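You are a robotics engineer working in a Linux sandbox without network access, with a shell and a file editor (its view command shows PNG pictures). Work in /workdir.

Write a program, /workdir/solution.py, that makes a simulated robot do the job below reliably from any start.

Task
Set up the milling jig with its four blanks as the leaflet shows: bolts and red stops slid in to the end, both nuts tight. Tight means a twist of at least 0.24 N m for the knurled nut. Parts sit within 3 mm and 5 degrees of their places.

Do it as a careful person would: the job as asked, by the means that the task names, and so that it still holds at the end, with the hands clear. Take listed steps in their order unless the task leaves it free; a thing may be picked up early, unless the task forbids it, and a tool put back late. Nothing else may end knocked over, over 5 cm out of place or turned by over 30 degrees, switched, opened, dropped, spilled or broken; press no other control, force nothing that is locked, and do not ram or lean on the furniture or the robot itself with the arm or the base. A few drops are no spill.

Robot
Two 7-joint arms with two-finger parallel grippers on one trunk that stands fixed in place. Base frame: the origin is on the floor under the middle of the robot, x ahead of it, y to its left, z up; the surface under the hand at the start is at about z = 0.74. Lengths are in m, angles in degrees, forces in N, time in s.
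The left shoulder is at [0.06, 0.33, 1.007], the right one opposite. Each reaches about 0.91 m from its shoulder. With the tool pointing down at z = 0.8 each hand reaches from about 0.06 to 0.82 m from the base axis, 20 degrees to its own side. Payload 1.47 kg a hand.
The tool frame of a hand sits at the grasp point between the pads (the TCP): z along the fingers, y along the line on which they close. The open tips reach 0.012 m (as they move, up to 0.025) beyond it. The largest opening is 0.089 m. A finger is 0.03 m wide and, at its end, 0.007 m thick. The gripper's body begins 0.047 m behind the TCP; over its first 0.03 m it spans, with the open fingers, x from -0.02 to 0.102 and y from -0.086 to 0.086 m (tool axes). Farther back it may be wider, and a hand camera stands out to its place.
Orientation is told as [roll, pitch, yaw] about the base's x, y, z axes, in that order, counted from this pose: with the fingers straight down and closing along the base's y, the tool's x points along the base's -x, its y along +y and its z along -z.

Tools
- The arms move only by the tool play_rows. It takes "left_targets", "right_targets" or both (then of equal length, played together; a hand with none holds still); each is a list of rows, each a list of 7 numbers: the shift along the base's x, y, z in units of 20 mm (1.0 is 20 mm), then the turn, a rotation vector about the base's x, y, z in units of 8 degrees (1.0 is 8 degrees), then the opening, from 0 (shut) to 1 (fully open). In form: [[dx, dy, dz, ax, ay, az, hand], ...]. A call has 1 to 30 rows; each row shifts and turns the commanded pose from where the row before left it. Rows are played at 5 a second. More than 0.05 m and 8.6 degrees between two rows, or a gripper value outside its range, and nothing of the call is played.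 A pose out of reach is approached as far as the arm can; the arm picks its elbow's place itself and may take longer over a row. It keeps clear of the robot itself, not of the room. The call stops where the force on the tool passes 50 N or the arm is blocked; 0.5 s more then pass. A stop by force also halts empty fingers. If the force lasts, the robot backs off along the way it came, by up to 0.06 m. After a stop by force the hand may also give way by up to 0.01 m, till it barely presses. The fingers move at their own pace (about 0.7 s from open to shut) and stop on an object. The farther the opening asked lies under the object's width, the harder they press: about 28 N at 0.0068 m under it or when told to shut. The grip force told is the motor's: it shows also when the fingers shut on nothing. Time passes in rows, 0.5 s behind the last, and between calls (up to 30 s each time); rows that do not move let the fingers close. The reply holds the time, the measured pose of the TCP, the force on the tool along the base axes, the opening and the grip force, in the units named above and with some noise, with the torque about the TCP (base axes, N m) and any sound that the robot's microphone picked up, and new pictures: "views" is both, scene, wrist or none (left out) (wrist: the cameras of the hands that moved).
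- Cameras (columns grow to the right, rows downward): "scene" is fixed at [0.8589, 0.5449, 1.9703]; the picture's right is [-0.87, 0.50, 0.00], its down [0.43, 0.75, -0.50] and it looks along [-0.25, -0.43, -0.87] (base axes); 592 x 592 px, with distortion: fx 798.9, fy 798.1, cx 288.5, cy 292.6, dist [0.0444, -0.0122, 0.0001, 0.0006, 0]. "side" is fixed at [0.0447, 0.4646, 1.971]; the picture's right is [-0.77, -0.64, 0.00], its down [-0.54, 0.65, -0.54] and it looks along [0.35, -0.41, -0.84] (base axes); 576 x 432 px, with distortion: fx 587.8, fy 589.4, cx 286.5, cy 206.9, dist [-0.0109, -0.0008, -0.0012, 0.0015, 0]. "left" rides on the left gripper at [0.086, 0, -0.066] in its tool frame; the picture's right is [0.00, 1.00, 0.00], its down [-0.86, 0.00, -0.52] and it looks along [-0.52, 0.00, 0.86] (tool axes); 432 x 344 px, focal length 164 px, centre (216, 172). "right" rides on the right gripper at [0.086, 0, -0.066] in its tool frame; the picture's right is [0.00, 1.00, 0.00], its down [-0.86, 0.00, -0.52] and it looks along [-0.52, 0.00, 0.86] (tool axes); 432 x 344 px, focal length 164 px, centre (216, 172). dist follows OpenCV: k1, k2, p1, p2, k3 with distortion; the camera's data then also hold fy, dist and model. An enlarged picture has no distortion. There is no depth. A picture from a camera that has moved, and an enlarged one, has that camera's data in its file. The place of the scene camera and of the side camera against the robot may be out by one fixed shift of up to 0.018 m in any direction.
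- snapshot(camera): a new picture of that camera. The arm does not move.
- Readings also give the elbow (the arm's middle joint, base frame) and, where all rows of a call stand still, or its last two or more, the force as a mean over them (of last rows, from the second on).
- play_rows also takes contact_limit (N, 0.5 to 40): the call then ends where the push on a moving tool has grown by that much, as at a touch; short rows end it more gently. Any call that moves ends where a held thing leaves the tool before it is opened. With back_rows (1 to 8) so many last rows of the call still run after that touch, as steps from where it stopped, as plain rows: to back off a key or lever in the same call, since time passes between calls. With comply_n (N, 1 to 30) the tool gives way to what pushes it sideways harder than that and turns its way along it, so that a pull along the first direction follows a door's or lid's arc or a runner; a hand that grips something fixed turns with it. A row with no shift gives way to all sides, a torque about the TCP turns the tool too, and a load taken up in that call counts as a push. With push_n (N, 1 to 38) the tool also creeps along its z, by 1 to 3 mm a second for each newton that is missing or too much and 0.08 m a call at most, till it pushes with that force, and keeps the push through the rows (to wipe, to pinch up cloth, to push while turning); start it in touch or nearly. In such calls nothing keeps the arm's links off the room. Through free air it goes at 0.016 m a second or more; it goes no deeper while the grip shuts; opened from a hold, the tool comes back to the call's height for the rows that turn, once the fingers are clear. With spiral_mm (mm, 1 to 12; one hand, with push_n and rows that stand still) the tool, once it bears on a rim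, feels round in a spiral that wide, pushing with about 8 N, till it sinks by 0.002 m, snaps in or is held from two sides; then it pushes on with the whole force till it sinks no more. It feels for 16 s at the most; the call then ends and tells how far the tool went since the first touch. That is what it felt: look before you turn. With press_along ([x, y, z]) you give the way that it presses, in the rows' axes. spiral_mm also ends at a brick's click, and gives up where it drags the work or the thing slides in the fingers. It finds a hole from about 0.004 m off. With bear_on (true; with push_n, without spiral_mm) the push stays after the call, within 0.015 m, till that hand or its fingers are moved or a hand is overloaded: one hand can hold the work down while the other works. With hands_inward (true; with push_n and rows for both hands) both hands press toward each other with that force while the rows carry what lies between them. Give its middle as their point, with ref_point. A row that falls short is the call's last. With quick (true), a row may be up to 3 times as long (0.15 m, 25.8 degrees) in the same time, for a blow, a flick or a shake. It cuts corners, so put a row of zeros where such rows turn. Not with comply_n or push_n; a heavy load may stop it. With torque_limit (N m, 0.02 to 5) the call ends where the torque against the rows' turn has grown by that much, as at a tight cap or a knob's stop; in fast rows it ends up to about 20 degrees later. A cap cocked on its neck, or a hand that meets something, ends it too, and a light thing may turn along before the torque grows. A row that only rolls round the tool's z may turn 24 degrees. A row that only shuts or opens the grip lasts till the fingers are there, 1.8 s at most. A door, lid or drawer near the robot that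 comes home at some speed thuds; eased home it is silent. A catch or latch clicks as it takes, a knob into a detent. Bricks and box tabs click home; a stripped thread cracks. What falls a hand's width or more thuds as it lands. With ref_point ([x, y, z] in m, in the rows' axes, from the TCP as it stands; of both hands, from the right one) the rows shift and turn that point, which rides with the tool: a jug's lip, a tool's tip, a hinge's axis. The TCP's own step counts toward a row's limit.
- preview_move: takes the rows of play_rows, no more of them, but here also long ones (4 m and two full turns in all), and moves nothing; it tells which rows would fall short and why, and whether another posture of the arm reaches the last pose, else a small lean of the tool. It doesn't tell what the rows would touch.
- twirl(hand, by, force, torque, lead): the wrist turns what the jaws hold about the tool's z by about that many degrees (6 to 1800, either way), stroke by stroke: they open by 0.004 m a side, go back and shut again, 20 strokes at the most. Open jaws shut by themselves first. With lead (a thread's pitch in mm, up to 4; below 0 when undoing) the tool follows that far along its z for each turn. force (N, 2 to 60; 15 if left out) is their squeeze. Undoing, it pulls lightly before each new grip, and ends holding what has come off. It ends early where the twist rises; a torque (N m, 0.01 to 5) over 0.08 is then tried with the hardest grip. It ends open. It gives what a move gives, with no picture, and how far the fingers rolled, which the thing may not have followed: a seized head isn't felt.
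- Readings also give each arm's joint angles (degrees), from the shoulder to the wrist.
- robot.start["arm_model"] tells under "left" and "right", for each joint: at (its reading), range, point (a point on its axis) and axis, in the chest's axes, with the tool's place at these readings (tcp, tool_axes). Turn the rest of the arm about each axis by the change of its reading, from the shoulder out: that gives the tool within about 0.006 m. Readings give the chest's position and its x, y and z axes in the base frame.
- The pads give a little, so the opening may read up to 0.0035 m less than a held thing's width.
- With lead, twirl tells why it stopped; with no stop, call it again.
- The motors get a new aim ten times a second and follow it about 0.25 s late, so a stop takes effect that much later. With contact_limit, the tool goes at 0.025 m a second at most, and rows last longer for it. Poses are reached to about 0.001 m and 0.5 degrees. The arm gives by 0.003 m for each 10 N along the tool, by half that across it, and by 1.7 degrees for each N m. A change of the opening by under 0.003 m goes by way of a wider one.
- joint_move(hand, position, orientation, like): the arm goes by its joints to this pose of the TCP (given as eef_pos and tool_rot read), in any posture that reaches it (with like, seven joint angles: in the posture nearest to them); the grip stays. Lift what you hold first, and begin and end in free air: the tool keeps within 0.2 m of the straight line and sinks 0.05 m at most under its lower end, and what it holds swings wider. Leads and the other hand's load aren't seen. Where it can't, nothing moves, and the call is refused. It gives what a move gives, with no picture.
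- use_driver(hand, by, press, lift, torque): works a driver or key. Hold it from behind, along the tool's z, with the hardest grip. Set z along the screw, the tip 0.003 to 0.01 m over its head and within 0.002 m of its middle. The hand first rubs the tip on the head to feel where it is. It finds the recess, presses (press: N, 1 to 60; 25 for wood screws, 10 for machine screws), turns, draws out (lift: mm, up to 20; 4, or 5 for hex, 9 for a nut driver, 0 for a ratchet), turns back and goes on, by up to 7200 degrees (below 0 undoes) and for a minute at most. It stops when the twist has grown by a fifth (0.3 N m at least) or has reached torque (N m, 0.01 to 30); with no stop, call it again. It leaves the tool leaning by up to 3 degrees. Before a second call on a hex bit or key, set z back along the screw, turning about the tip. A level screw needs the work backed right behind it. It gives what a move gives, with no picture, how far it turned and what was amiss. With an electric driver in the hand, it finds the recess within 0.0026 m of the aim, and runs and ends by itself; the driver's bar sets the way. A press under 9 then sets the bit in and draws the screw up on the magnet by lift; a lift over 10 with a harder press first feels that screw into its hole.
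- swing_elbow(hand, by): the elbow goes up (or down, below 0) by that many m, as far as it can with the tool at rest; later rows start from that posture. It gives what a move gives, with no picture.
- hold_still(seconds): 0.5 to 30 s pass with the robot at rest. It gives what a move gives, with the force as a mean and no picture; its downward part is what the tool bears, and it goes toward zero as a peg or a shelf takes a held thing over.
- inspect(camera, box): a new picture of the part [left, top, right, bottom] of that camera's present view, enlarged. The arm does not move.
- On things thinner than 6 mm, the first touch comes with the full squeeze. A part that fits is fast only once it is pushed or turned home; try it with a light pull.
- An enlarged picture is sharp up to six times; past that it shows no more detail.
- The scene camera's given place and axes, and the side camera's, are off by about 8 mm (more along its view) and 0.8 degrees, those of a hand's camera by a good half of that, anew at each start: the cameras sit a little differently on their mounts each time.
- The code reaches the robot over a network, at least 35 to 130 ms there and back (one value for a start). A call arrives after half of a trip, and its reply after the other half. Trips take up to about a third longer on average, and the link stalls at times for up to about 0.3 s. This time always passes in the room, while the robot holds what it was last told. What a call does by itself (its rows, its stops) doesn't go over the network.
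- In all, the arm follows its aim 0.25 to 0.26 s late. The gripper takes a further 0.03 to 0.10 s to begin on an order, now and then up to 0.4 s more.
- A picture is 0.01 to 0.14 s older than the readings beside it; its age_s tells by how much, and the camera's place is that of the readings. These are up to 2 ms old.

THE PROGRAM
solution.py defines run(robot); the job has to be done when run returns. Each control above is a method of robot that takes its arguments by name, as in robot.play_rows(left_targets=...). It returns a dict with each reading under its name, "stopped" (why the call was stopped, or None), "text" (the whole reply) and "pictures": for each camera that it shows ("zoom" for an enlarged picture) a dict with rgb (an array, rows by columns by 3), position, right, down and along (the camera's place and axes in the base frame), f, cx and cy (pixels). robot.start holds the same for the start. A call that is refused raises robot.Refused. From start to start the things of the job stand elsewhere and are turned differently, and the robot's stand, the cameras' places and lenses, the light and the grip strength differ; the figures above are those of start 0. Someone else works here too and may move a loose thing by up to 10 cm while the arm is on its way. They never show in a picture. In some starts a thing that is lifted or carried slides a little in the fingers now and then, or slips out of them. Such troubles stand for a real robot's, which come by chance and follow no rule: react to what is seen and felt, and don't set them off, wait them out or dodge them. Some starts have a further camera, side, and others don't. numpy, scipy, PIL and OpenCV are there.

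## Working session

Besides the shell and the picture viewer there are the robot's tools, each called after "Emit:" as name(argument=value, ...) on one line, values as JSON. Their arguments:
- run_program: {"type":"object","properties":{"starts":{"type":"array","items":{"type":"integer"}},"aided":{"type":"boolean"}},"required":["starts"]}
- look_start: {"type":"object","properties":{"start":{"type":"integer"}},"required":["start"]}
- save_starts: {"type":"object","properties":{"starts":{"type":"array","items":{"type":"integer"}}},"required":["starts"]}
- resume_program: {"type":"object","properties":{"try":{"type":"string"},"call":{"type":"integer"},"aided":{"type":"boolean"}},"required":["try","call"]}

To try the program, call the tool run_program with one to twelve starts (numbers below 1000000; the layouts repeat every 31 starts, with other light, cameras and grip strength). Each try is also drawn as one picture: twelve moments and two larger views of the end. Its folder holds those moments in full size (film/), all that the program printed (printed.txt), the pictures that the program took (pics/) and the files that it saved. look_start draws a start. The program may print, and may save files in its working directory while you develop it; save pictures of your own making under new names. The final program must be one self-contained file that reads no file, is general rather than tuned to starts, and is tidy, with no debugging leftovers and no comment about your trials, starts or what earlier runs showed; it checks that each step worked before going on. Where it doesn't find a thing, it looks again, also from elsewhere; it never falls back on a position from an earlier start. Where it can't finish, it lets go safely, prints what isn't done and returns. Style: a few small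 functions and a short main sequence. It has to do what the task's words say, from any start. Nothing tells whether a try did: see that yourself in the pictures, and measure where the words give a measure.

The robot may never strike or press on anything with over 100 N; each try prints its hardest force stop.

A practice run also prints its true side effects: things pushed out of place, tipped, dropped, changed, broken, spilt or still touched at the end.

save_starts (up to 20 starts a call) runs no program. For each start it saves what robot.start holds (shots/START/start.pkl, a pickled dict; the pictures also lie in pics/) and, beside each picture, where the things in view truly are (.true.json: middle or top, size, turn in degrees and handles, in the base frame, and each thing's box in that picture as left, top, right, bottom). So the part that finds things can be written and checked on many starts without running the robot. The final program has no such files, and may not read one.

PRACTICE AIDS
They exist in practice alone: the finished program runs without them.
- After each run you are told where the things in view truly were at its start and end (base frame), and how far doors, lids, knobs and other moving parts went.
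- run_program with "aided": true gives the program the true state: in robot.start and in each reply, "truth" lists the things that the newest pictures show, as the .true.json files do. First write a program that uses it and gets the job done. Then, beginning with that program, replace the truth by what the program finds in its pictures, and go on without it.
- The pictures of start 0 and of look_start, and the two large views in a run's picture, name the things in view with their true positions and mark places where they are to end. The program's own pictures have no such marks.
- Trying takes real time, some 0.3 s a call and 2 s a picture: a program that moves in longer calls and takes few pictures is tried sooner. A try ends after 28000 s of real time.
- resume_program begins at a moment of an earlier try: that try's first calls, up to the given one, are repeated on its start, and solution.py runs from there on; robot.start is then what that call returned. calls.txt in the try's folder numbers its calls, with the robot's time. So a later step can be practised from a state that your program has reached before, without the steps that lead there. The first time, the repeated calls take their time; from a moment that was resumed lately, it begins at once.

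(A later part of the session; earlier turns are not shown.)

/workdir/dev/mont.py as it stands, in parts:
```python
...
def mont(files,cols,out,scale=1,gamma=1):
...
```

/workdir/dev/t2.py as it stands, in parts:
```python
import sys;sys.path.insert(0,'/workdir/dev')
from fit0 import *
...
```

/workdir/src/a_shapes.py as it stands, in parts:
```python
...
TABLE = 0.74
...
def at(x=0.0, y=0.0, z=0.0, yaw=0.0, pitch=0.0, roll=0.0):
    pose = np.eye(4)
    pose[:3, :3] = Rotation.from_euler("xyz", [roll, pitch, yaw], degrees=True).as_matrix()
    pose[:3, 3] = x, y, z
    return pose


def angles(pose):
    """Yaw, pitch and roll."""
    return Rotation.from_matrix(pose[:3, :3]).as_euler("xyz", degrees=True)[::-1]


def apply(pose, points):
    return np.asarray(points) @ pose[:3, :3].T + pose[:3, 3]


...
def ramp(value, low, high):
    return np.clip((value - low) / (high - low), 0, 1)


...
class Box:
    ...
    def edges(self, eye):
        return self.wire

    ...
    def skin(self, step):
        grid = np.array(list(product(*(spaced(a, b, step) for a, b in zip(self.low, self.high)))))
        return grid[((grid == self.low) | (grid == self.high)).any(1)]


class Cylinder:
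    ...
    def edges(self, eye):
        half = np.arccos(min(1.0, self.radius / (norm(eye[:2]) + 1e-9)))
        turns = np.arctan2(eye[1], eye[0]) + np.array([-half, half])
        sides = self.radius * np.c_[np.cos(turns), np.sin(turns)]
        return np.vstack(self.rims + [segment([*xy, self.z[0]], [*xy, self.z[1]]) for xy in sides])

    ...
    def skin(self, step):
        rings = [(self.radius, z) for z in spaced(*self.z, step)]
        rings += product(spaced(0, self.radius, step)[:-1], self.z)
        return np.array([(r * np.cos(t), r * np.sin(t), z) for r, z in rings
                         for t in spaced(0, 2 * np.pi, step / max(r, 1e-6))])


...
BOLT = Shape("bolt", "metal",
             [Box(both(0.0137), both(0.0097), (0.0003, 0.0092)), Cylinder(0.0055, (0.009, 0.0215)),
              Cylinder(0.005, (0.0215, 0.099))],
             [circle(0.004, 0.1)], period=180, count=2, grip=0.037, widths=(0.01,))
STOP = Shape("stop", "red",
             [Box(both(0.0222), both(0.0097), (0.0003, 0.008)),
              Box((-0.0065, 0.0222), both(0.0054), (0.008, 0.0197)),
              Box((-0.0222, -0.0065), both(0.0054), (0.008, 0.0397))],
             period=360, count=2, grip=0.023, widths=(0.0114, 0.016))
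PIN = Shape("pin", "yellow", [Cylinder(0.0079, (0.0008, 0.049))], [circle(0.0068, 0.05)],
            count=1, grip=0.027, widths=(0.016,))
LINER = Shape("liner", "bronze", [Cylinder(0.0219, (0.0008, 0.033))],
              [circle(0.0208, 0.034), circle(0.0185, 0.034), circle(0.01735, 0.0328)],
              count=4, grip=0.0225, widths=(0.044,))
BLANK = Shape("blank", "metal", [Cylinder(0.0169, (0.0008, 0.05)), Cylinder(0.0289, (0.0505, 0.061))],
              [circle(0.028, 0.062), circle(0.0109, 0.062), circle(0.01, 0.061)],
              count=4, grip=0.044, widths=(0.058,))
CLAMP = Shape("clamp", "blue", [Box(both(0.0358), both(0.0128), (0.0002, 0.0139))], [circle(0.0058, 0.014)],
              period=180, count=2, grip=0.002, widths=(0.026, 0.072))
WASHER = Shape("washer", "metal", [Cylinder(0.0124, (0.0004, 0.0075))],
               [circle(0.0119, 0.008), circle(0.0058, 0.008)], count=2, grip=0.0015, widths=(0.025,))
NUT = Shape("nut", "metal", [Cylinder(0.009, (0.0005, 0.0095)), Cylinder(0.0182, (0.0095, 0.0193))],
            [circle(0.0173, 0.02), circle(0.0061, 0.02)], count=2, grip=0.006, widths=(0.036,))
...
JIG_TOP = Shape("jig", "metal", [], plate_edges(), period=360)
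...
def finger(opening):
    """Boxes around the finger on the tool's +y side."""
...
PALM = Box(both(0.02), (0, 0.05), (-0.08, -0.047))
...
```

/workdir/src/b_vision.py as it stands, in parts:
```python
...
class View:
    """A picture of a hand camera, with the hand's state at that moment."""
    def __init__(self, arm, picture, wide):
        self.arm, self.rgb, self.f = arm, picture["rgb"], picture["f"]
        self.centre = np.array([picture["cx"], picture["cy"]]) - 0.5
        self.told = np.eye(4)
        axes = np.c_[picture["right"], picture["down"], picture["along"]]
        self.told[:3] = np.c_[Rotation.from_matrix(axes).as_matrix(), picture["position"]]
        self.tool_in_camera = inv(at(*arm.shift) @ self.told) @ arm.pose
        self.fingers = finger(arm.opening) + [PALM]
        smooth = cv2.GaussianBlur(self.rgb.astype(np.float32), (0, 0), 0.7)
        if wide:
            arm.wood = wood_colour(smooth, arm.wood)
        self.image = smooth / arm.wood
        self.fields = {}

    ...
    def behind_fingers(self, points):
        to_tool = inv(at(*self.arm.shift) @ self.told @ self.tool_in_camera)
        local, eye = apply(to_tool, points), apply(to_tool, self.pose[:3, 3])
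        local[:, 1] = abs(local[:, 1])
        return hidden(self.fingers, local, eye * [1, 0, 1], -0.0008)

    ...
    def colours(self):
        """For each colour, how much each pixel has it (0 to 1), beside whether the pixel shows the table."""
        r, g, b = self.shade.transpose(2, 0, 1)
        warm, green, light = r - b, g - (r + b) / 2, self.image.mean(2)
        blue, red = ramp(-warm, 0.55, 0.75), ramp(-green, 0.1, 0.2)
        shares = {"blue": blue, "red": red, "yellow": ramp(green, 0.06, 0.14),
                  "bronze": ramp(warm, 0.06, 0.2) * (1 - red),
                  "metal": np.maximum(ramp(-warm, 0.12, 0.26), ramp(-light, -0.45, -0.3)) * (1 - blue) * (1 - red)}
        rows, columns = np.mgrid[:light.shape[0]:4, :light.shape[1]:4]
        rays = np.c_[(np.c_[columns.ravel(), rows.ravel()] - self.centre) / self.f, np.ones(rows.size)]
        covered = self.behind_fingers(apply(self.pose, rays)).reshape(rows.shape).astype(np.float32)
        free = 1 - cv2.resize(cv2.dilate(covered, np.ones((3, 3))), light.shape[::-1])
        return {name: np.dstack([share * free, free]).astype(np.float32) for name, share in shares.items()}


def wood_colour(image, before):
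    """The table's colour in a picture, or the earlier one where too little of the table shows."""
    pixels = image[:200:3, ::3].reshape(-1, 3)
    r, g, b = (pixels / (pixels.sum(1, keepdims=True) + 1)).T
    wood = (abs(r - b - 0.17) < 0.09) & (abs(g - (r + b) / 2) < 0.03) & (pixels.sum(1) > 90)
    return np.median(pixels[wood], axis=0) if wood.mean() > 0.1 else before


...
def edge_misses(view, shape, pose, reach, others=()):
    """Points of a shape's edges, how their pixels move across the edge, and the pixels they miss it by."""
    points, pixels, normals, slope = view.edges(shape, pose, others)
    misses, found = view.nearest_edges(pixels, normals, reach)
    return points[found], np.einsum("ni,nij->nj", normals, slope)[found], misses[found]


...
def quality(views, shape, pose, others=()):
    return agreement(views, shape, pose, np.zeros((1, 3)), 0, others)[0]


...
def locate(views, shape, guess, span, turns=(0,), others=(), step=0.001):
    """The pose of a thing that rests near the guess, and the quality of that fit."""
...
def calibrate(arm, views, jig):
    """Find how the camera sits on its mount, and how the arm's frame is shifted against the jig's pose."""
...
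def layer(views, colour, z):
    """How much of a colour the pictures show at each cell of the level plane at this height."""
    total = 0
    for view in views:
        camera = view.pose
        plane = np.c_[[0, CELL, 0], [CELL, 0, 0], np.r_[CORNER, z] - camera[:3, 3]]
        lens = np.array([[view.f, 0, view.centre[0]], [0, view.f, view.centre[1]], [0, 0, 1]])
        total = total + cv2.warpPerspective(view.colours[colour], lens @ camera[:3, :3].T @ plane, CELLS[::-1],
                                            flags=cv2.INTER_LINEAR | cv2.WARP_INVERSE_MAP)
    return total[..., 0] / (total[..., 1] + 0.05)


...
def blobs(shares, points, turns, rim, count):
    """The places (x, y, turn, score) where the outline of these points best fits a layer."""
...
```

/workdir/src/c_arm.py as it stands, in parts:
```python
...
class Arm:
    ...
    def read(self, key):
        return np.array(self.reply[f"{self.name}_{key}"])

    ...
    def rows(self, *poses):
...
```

```bash
cd /workdir; ls runs/007_start0 runs/007_start0/pics | head -80; cat dev/mont.py; python dev/mont.py 4 1 0.8 $(ls runs/007_start0/pics/*.png | grep -v '/000' | head -20)
```

```text
runs/007_start0:
calls.txt
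film
film.png
pics
printed.txt
solution.py
views.pkl

runs/007_start0/pics:
000_left.json
000_left.png
000_right.json
000_right.png
000_scene.json
000_scene.png
000_side.json
000_side.png
004_left.json
004_left.png
006_left.json
006_left.png
008_left.json
008_left.png
011_left.json
011_left.png
013_left.json
013_left.png
015_left.json
015_left.png
019_zoom.json
019_zoom.png
023_zoom.json
023_zoom.png
026_zoom.json
026_zoom.png
030_zoom.json
030_zoom.png
035_right.json
035_right.png
038_right.json
038_right.png
040_right.json
040_right.png
043_right.json
043_right.png
045_right.json
045_right.png
047_right.json
047_right.png
051_zoom.json
051_zoom.png
055_zoom.json
055_zoom.png
058_zoom.json
058_zoom.png
062_zoom.json
062_zoom.png
import sys,cv2,numpy as np
def mont(files,cols,out,scale=1,gamma=1):
    ims=[cv2.imread(f) if isinstance(f,str) else f for f in files]
    h=max(i.shape[0] for i in ims);w=max(i.shape[1] for i in ims)
    rows=-(-len(ims)//cols)
    M=np.zeros((rows*h,cols*w,3),np.uint8)
    for k,i in enumerate(ims):
        M[k//cols*h:k//cols*h+i.shape[0],k%cols*w:k%cols*w+i.shape[1]]=i
    if gamma!=1: M=(255*(M/255.)**gamma).astype(np.uint8)
    if scale!=1: M=cv2.resize(M,None,fx=scale,fy=scale,interpolation=cv2.INTER_AREA if scale<1 else cv2.INTER_CUBIC)
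    cv2.imwrite(out,M)
if __name__=='__main__':
    mont(sys.argv[4:],int(sys.argv[1]),'/workdir/pics/m.png',float(sys.argv[2]),float(sys.argv[3]))
```

View /workdir/pics/m.png

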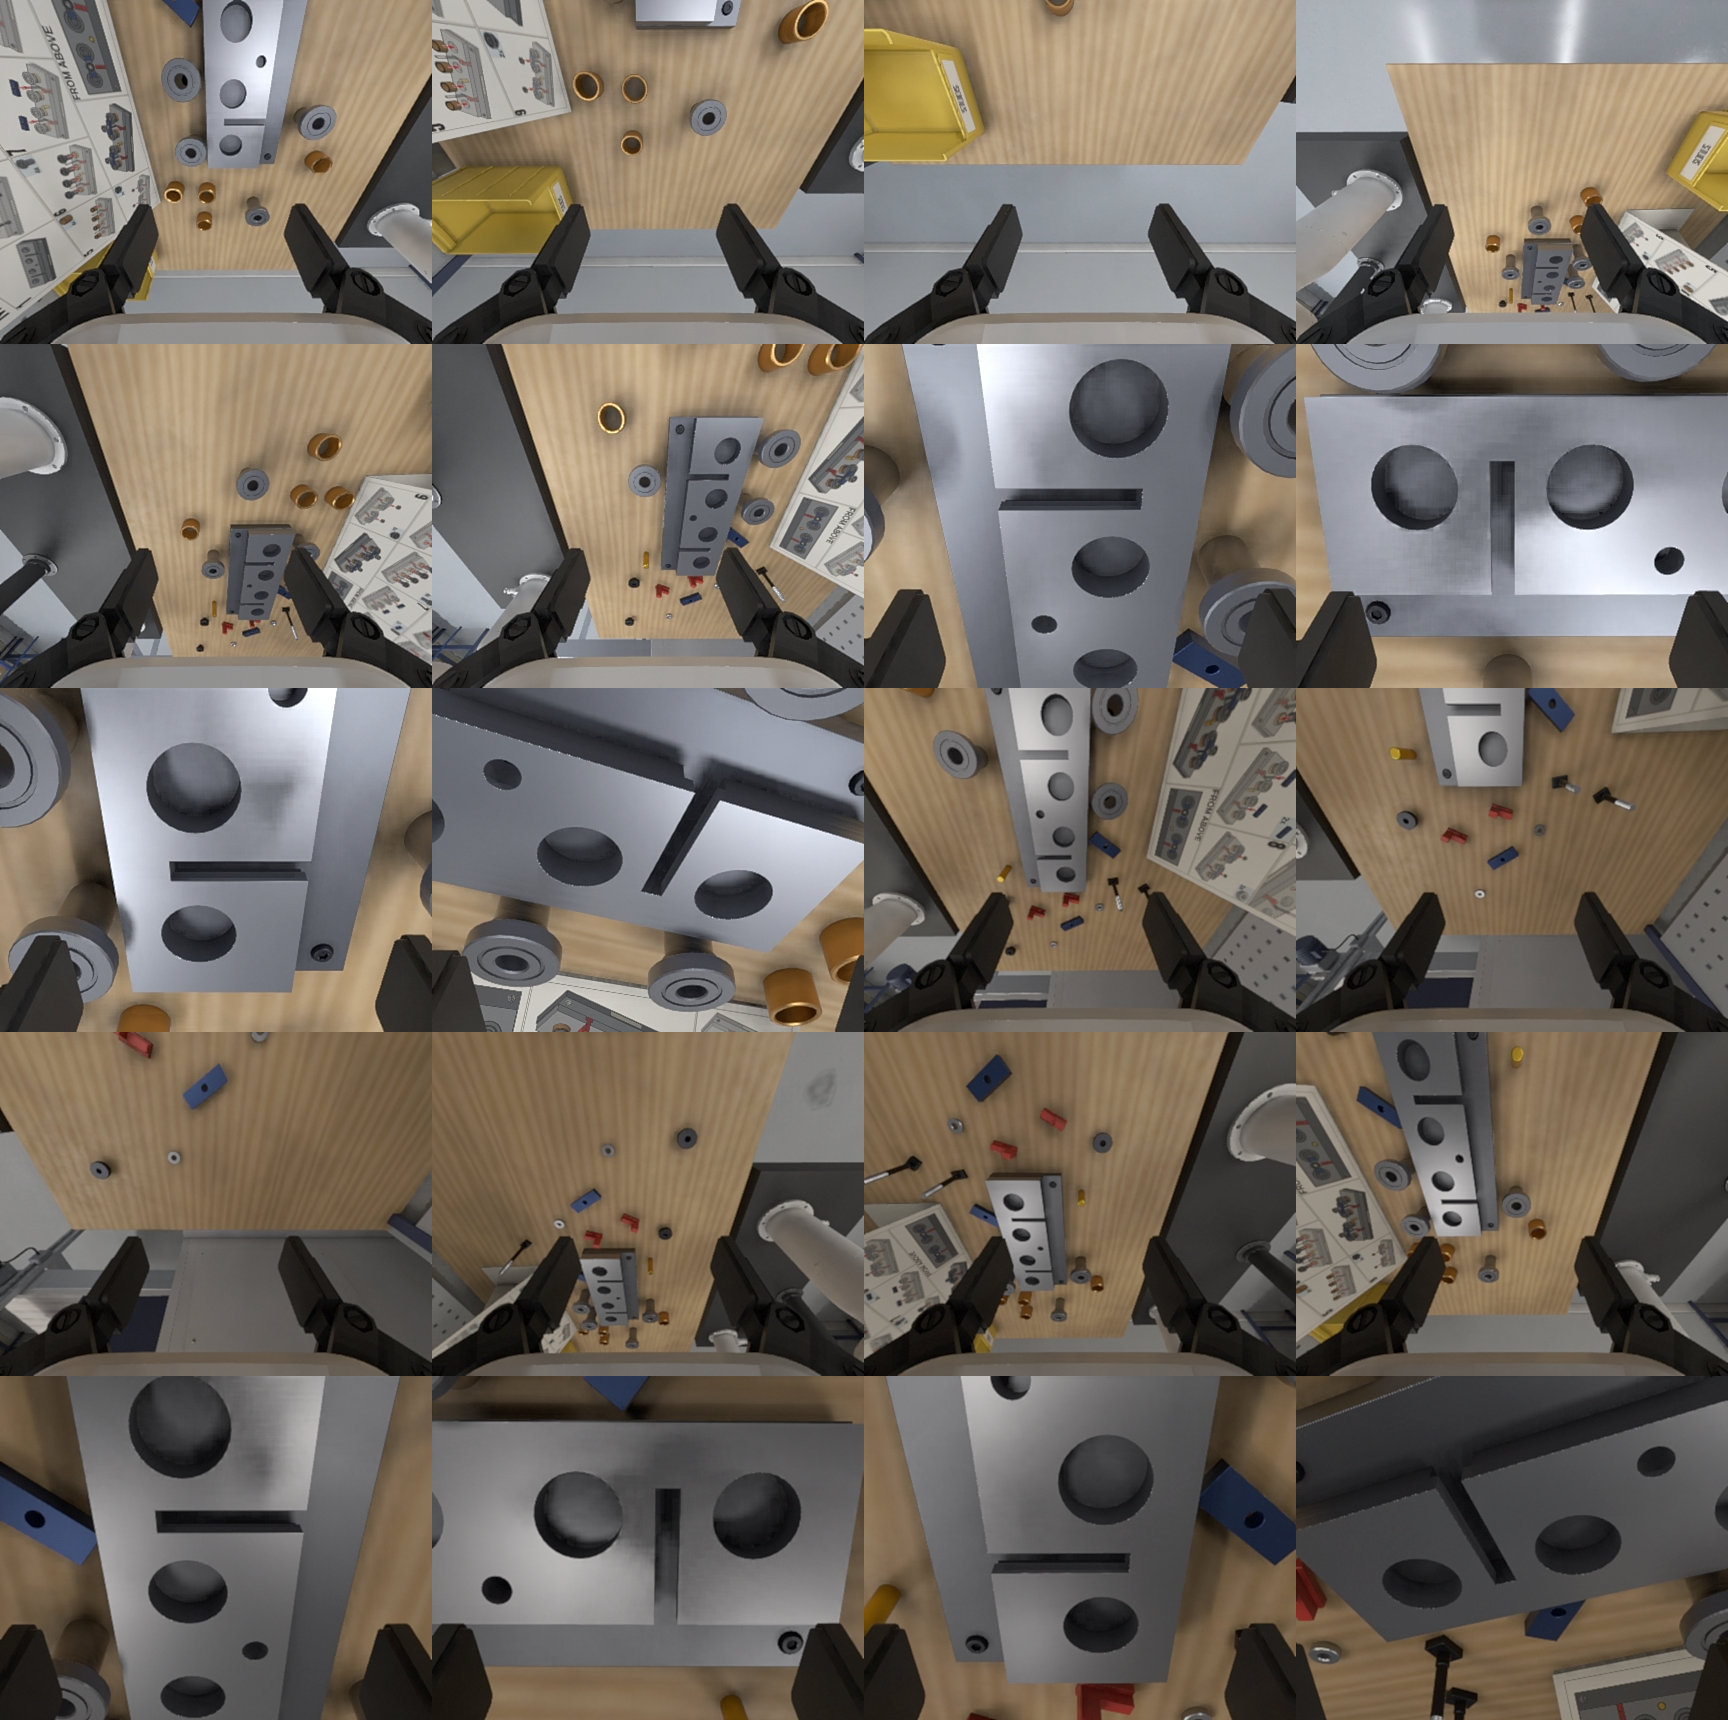

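```bash
cd /workdir; cat > dev/load.py <<'EOF'
import sys,pickle,json,glob,numpy as np,cv2,time
import types
S=types.ModuleType('S'); sys.modules['S']=S
src=''.join(open(f).read() for f in sorted(glob.glob('/workdir/src/[a-f]_*.py')))
exec(compile(src,'/workdir/_all.py','exec'),S.__dict__); open('/workdir/_all.py','w').write(src)
from S import *
np.set_printoptions(precision=4,suppress=True,linewidth=160)
class FakeArm(Arm):
    def __init__(s,name):
        s.name=name; s.side=1 if name=='left' else -1; s.shoulder=np.array([0.06,0.33*s.side,1.007]); s.mount,s.shift=np.eye(4),np.zeros(3); s.wood=np.array([140,115,85],np.float32)
def mkview(d,arm,wide,opening=.089):
    v=View.__new__(View); v.arm=arm
    for k in('rgb','f','centre','told','tool_in_camera'): setattr(v,k,d[k])
    v.fingers=finger(d.get('opening',opening))+[PALM]
    sm=cv2.GaussianBlur(v.rgb.astype(np.float32),(0,0),.7)
    if wide: arm.wood=wood_colour(sm,arm.wood)
    v.image=sm/arm.wood; v.fields={}
    return v
def load(run):
    V,jig=pickle.load(open(glob.glob(f'/workdir/runs/{run}/views.pkl')[0],'rb'))
    arms={n:FakeArm(n) for n in('left','right')}
    return {k:[mkview(d,arms[d['arm']],not k.startswith('cal')) for d in vs] for k,vs in V.items()},jig,arms
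def draw(v,items,scale=2,col=(0,255,0)):
    im=cv2.resize((255*(v.rgb[...,::-1]/255.)**.7).astype(np.uint8),None,fx=scale,fy=scale,interpolation=cv2.INTER_CUBIC)
    for sh,pose in items:
        for p in v.edges(sh,pose)[1]:
            x,y=((p+.5)*scale).astype(int); im[y,x]=col
    return im
def truth(start):
    out={}
    for f in glob.glob(f'/workdir/shots/{start}/pics/*.true.json'):
        d=json.load(open(f))
        for t in (d if isinstance(d,list) else d.get('things',d)):
            out[(t['name'],tuple(np.round(t.get('middle',t.get('top')),3)))]=t
    return list(out.values())
sys.path.insert(0,'/workdir/dev')
from mont import mont
EOF
head -c 700 shots/0/pics/*scene.true.json; echo
cat > dev/t4.py <<'EOF'
from load import *
for run in sys.argv[1:]:
    V,jig0,arms=load(run)
    jig=jig0
    for n in('left','right'):
        t=time.time()
        j=calibrate(arms[n],V['cal'+n],jig)
        a=arms[n]
        print(run,n,'mount',a.mount[:3,3]*1000,angles(a.mount),'shift',a.shift*1000,'yaw',angles(j)[0],'q',[round(quality([v],JIG_TOP,j),2) for v in V['cal'+n]],round(time.time()-t,2))
        for v in V['cal'+n]:
            p,g,m=edge_misses(v,JIG_TOP,j,2); print('   ',len(m),np.median(abs(m)).round(2),end='')
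        print()
        if n=='left': ims=[]
        ims+=[draw(v,[(JIG_TOP,j)],1) for v in V['cal'+n]]
    mont(ims,4,'/workdir/pics/m.png')
EOF
python dev/t4.py 007_start3 007_start0
```

```text
{"time_s": 0.0, "things": [{"name": "bronze liner", "centre": [0.591, 0.219, 0.757], "size": [0.044, 0.044, 0.034], "yaw": -118.0, "tilt": 0, "foot_top_z": [0.74, 0.774], "box": [316, 422, 345, 455]}, {"name": "flanged blank", "centre": [0.47, 0.26, 0.771], "size": [0.058, 0.058, 0.062], "yaw": -69.0, "tilt": 0, "foot_top_z": [0.74, 0.802], "box": [393, 397, 432, 438]}, {"name": "bronze liner", "centre": [0.344, 0.134, 0.757], "size": [0.044, 0.044, 0.034], "yaw": -148.0, "tilt": 0, "foot_top_z": [0.74, 0.774], "box": [416, 312, 445, 344]}, {"name": "flanged blank", "centre": [0.397, 0.038, 0.771], "size": [0.058, 0.058, 0.062], "yaw": 137.0, "tilt": 0, "foot_top_z": [0.74, 0.802], "box": [3
007_start3 left mount [-6.2979  0.8526  4.3332] [-0.6735  0.6357  0.0227] shift [-2.4058  6.1968  0.1072] yaw 0.8392019327295905 q [np.float64(0.91), np.float64(0.89), np.float64(0.92), np.float64(0.92)] 1.39
    455 0.22    452 0.22    432 0.28    457 0.28
007_start3 right mount [-3.7879 -0.8736 -4.8926] [-0.3936  0.0412 -0.2985] shift [ 1.0557  4.0801 -0.7145] yaw 0.5912845600423966 q [np.float64(0.93), np.float64(0.92), np.float64(0.9), np.float64(0.89)] 0.98
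    487 0.31    452 0.33    465 0.28    484 0.31
007_start0 left mount [-3.3654  2.112   0.2076] [ 0.2265 -0.0561  0.1271] shift [-2.4319  1.5912 -0.8225] yaw -0.14023870539054092 q [np.float64(0.91), np.float64(0.91), np.float64(0.91), np.float64(0.92)] 1.27
    466 0.28    458 0.3    441 0.36    476 0.3
007_start0 right mount [0.2559 1.6418 3.913 ] [-0.4872  0.4023 -0.1767] shift [-4.0617  2.2779 -0.1772] yaw 0.625840881828581 q [np.float64(0.93), np.float64(0.92), np.float64(0.91), np.float64(0.9)] 1.33
    462 0.49    450 0.32    444 0.29    470 0.34
```

```bash
cd /workdir; python dev/mont.py 4 0.8 0.8 $(for i in 0 1 2 3 4 5 6 7 8 9 10 11; do ls shots/$i/pics/*scene.png; done)
```

```text
(no output)
```

View /workdir/pics/m.png

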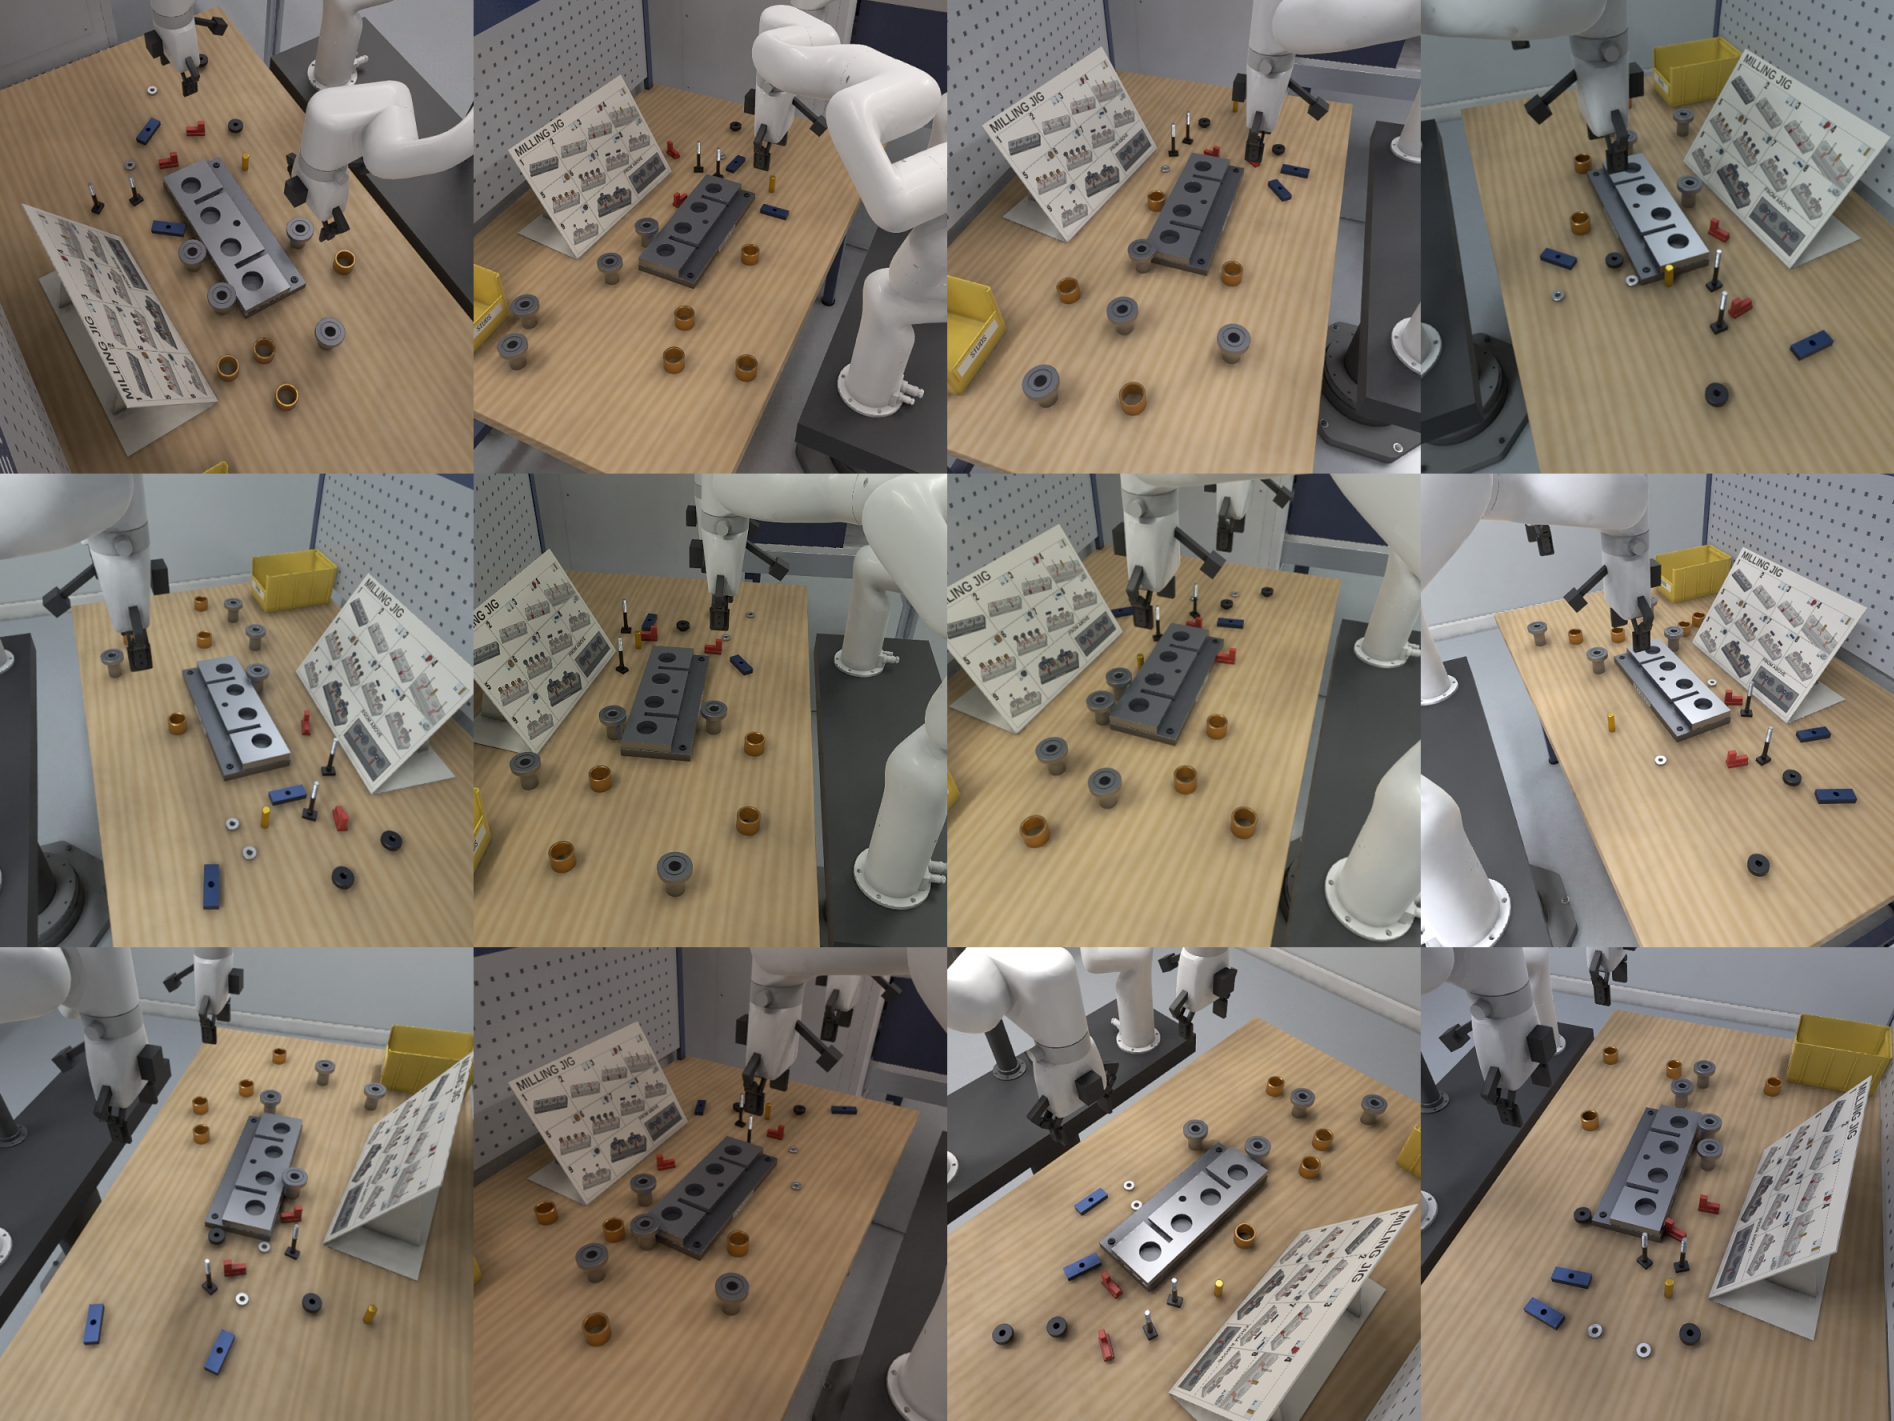

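```bash
cd /workdir; python dev/mont.py 2 2 0.8 runs/007_start3/pics/000_left.png runs/007_start3/pics/000_right.png runs/007_start0/pics/000_left.png runs/007_start0/pics/000_right.png
```

```text
(no output)
```

View /workdir/pics/m.png

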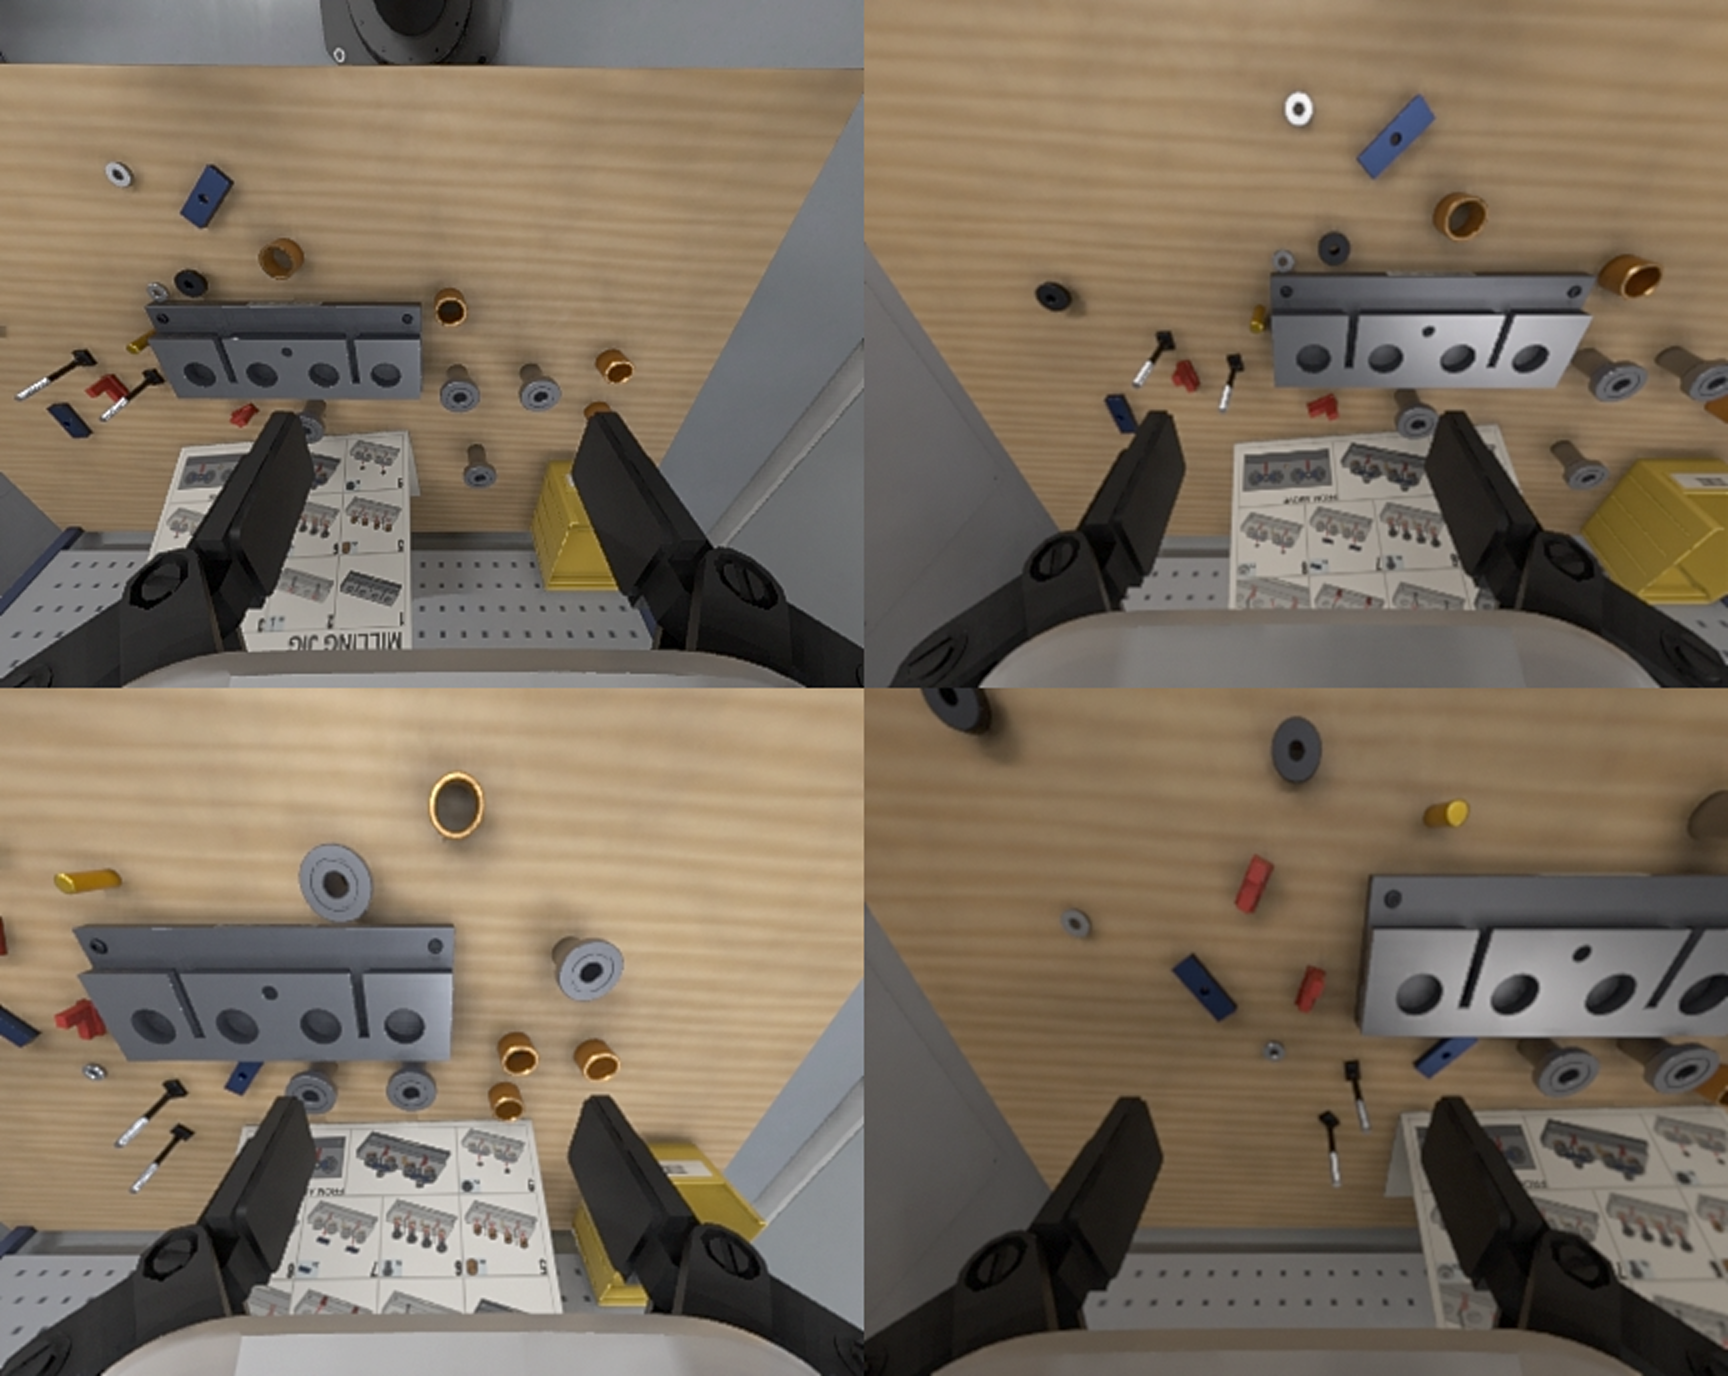

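```bash
cd /workdir; cat > dev/t5.py <<'EOF'
from load import *
from scipy.optimize import least_squares
def cam(s):
    return json.load(open(glob.glob(f'/workdir/shots/{s}/pics/*scene.json')[0]))
c=cam(1); print(c)
def proj(c,P):
    R=np.array([c['right'],c['down'],c['along']]); L=(P-np.array(c['position']))@R.T
    return L[:,:2]/L[:,2:]*c.get('f',c.get('fx'))+[c['cx'],c['cy']]
D={1:[(124,321),(247,224),(42,190),(184,92)],3:[(329,205),(464,332),(404,61),(584,174)],7:[(339,201),(459,309),(404,76),(555,166)],9:[(139,320),(268,222),(44,169),(205,92)]}
for s,p in D.items():
    c=cam(s)
    def f(q):
        x,y,yaw,w,h,b=q
        P=apply(at(x,y,TABLE,yaw),[[0,w/2,0],[0,-w/2,0],[b,w/2,h],[b,-w/2,h]])
        return (proj(c,P)-p).ravel()
    r=least_squares(f,[.75,0,0,.4,.25,.1]); print(s,r.x,abs(r.fun).max())
EOF
python dev/t5.py
python - <<'EOF'
import cv2,numpy as np,sys
sys.path.insert(0,'/workdir/dev')
from mont import mont
import glob
a=cv2.imread(glob.glob('/workdir/shots/4/pics/*scene.png')[0])[60:210,290:440]
b=cv2.imread(glob.glob('/workdir/shots/7/pics/*scene.png')[0])[50:200,270:420]
c=cv2.imread(glob.glob('/workdir/shots/3/pics/*scene.png')[0])[20:170,270:420]
mont([a,b,c],3,'/workdir/pics/m.png',4,.8)
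EOF
```

```text
{'position': [0.047, 1.1065, 1.7738], 'right': [-0.8983, -0.4393, 0.0], 'down': [-0.2861, 0.5851, -0.7588], 'along': [0.3333, -0.6817, -0.6513], 'f': 769.5, 'cx': 288.5, 'cy': 292.6, 'fy': 768.7, 'dist': [0.0444, -0.0122, 0.0001, 0.0006, 0], 'model': 'radial', 'age_s': 0.117}
1 [ 0.8007  0.0446 -6.1708  0.4196  0.2703  0.149 ] 4.469500960489
3 [ 0.7611 -0.1791  7.2347  0.418   0.263   0.1481] 2.398313603294099
7 [ 0.8701  0.0511 -3.1843  0.4847  0.2891  0.139 ] 3.6487594635682683
9 [ 0.8076  0.0599 -0.8561  0.4173  0.2646  0.1542] 1.8027839375648966
```

View /workdir/pics/m.png

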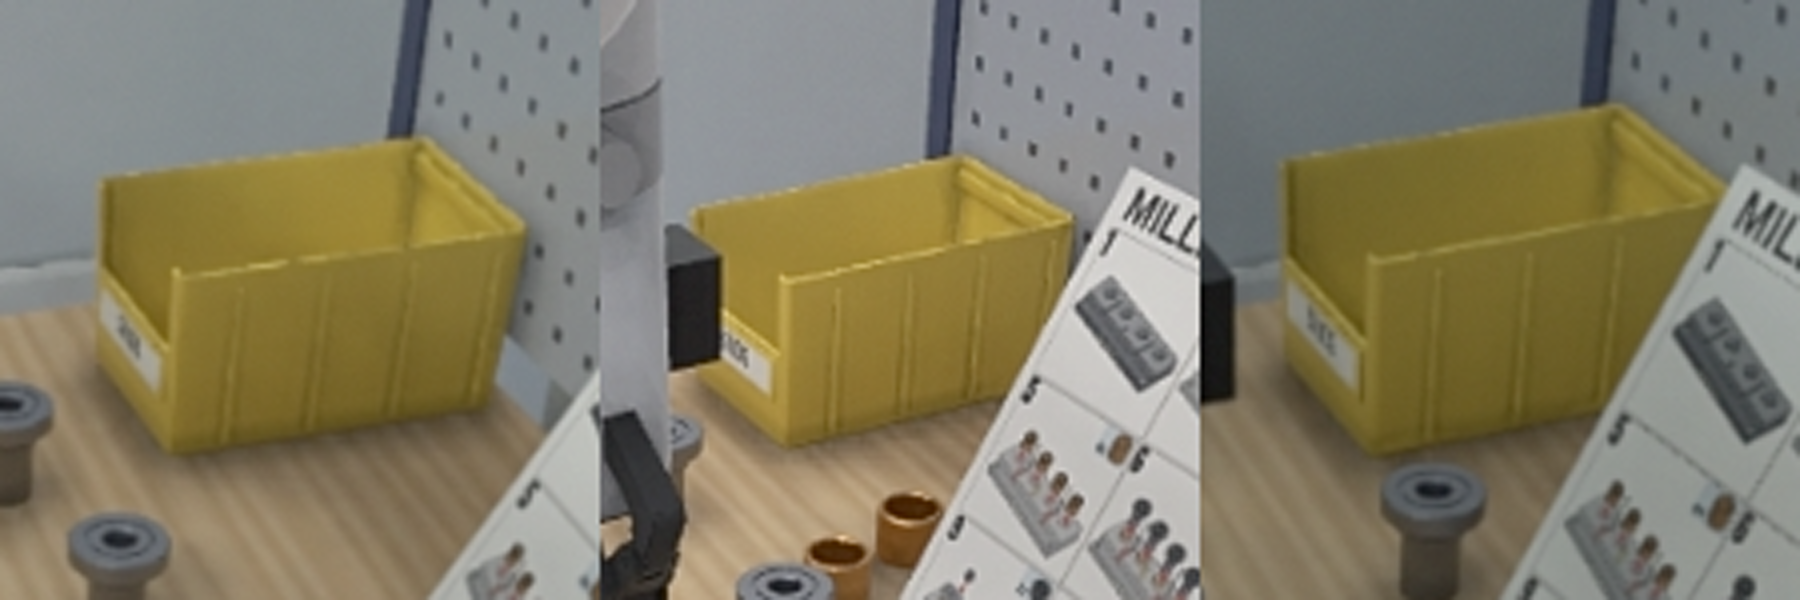

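```bash
cd /workdir; cat >> dev/t5.py <<'EOF'
D={4:(np.array([(100,182),(178,268),(420,138),(525,222),(172,452),(95,360),(488,408)])/4+[290,60]),
   7:(np.array([(692-600,212),(785-600,276),(962-600,156),(1073-600,212),(785-600,445)])/4+[270,50])}
for s,p in D.items():
    c=cam(s)
    def f(q):
        x,y,yaw,l,w,h=q
        P=apply(at(x,y,TABLE,yaw),[[-l/2,w/2,h],[-l/2,-w/2,h],[l/2,w/2,h],[l/2,-w/2,h],[-l/2,-w/2,0],[-l/2,w/2,0],[l/2,-w/2,0]])[:len(p)]
        return (proj(c,P)-p).ravel()
    r=least_squares(f,[.85,.6,0,.2,.15,.1]); print(s,r.x,abs(r.fun).max())
EOF
python dev/t5.py | tail -2
```

```text
4 [ 0.9839  0.4675 -0.6412  0.232   0.1418  0.1286] 1.3064216610429185
7 [1.0527 0.5957 2.4162 0.2494 0.1405 0.1289] 0.9282581917327661
```

```bash
cd /workdir; python - <<'EOF'
import re
p='src/b_vision.py'; s=open(p).read()
old=s[s.index("        rows, columns = np.mgrid[:light.shape[0]:4"):s.index("def wood_colour")]
new='''        rows, columns = np.mgrid[:light.shape[0]:4, :light.shape[1]:4]
        rays = np.c_[(np.c_[columns.ravel(), rows.ravel()] - self.centre) / self.f, np.ones(rows.size)]
        steep = ramp(-rays @ self.pose[2, :3] / norm(rays, axis=1), 0.4, 1) ** 3
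        weight = (steep * ~self.behind_fingers(apply(self.pose, rays))).reshape(rows.shape)
        weight = cv2.resize(cv2.erode(weight, np.ones((3, 3))), light.shape[::-1])
        return {name: np.dstack([share * weight, weight]).astype(np.float32) for name, share in shares.items()}


'''
s=s.replace(old,new).replace("beside whether the pixel shows the table","times and beside the pixel's weight")
s=s.replace("(total[..., 1] + 0.05)","(total[..., 1] + 0.01)")
open(p,'w').write(s)
p='dev/load.py'; s=open(p).read()
s=s.replace("out[(t['name'],tuple(np.round(t.get('middle',t.get('top')),3)))]=t","out[(t['name'],tuple(t['centre']))]=t")
open(p,'w').write(s)
EOF
cat > dev/t6.py <<'EOF'
from load import *
run=sys.argv[1]; start=int(run.split('start')[1])
V,jig,arms=load(run)
for n in('left','right'): j=calibrate(arms[n],V['cal'+n],jig)
views=V['left']+V['right']
T=truth(start)
ims=[]
for sh,z in((BOLT,.009),(STOP,.02),(PIN,.04),(LINER,.03),(BLANK,.06),(CLAMP,.012),(WASHER,.008),(NUT,.018)):
    t=time.time()
    L=layer(views,sh.colour,TABLE+z)
    ims.append((L[:400,75:725]*255).astype(np.uint8)[...,None].repeat(3,2))
    turns=range(0,180,15) if sh.period else [0]
    print(sh.name)
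    for x,y,turn,sc in blobs(L,sh.skin(.003),turns,3,sh.count+4):
        g=at(x,y,TABLE,turn)
        near=sorted(views,key=lambda v:-len(v.edges(sh,g)[0])/norm((v.pose-g)[:3,3])**4)[:3]
        pose,q=locate(near,sh,g,.006,[a+b for a in range(0,sh.period or 1,180) for b in((-12,0,12) if sh.period else (0,))],step=.002)
        d=[(norm(np.array(k['centre'][:2])-pose[:2,3]),k['name'],k['yaw']) for k in T]
        d=min(d)
        print('   %.3f %.3f %6.1f blob %.2f q %.2f'%(*pose[:2,3],angles(pose)[0],sc,q), '%.1f %s %s'%(d[0]*1000,d[1],d[2]) if d[0]<.02 else '')
    print('   t',time.time()-t)
mont(ims,3,'/workdir/pics/m.png')
EOF
python dev/t6.py 007_start3
```

```text
bolt
   0.621 -0.383    7.8 blob 0.70 q 0.49 7.7 slot bolt -80.0
   0.338 -0.300   11.0 blob 0.68 q 0.08 6.1 thick washer -7.0
   0.585 -0.474    3.7 blob 0.65 q 0.42 6.0 slot bolt -87.0
   0.477 -0.316   91.0 blob 0.55 q 0.18 5.8 thick washer 45.0
   0.520 -0.590  125.0 blob 0.54 q 0.20 
   0.459 -0.260  108.0 blob 0.46 q 0.15 
   t 4.746829271316528
stop
   0.696 -0.260  -61.9 blob 0.65 q 0.43 7.3 slot stop -152.0
   0.640 -0.453   13.4 blob 0.65 q 0.46 6.2 slot stop -77.0
   0.704 -0.570 -179.9 blob 0.26 q 0.34 10.9 bridge clamp -176.0
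   0.367 -0.216  131.8 blob 0.26 q 0.29 10.4 bridge clamp -45.0
   0.350 -0.201  130.0 blob 0.26 q 0.29 12.7 bridge clamp -45.0
   0.725 -0.565    1.8 blob 0.25 q 0.22 14.0 bridge clamp -176.0
   t 4.910861015319824
pin
   0.541 -0.348    0.0 blob 0.57 q 0.57 
   0.817 0.405    0.0 blob 0.39 q -0.01 
   0.801 0.365    0.0 blob 0.37 q -0.12 
   0.812 0.346    0.0 blob 0.36 q -0.12 
   0.802 0.318    0.0 blob 0.35 q -0.17 
   t 1.0399656295776367
liner
   0.490 0.081    0.0 blob 0.42 q 0.79 5.1 bronze liner -95.0
   0.425 -0.132    0.0 blob 0.40 q 0.81 4.3 bronze liner -80.0
   0.692 0.345    0.0 blob 0.37 q 0.76 7.8 bronze liner 44.0
   0.834 0.306    0.0 blob 0.36 q 0.21 
   0.587 0.335    0.0 blob 0.34 q 0.78 6.8 bronze liner -166.0
   0.549 -0.350    0.0 blob 0.32 q 0.11 
   0.691 0.342    0.0 blob 0.31 q 0.68 5.4 bronze liner 44.0
   0.800 0.379    0.0 blob 0.27 q 0.09 
   t 2.241166353225708
blank
   0.612 0.099    0.0 blob 0.88 q 0.83 6.6 flanged blank -139.0
   0.610 0.215    0.0 blob 0.88 q 0.76 7.4 flanged blank -19.0
   0.793 0.145    0.0 blob 0.85 q 0.75 9.0 flanged blank -148.0
   0.682 -0.136    0.0 blob 0.80 q 0.73 7.6 flanged blank 158.0
   0.961 0.054    0.0 blob 0.33 q 0.03 
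   0.609 0.017    0.0 blob 0.33 q 0.10 
   0.748 -0.006    0.0 blob 0.31 q 0.10 
   0.506 -0.751    0.0 blob 0.29 q 0.03 
   t 1.9811480045318604
clamp
   0.358 -0.209  134.7 blob 0.74 q 0.74 3.6 bridge clamp -45.0
   0.715 -0.564    5.0 blob 0.42 q 0.75 8.7 bridge clamp -176.0
   t 1.4715871810913086
washer
   0.335 -0.300    0.0 blob 0.74 q 0.74 4.6 thick washer -7.0
   0.620 -0.385    0.0 blob 0.68 q 0.43 6.5 slot bolt -80.0
   0.586 -0.473    0.0 blob 0.59 q 0.47 7.1 slot bolt -87.0
   0.477 -0.315    0.0 blob 0.58 q 0.64 6.7 thick washer 45.0
   0.525 -0.585    0.0 blob 0.43 q 0.38 
   0.843 0.398    0.0 blob 0.41 q 0.20 
   t 0.9611337184906006
nut
   0.519 -0.591    0.0 blob 0.79 q 0.78 
   0.460 -0.260    0.0 blob 0.69 q 0.76 
   0.342 -0.305    0.0 blob 0.47 q 0.29 9.0 thick washer -7.0
   0.484 0.083    0.0 blob 0.44 q 0.68 9.9 bronze liner -95.0
   0.593 0.335    0.0 blob 0.43 q 0.63 7.0 bronze liner -166.0
   0.700 0.344    0.0 blob 0.43 q 0.58 10.3 bronze liner 44.0
   t 1.330111026763916
```

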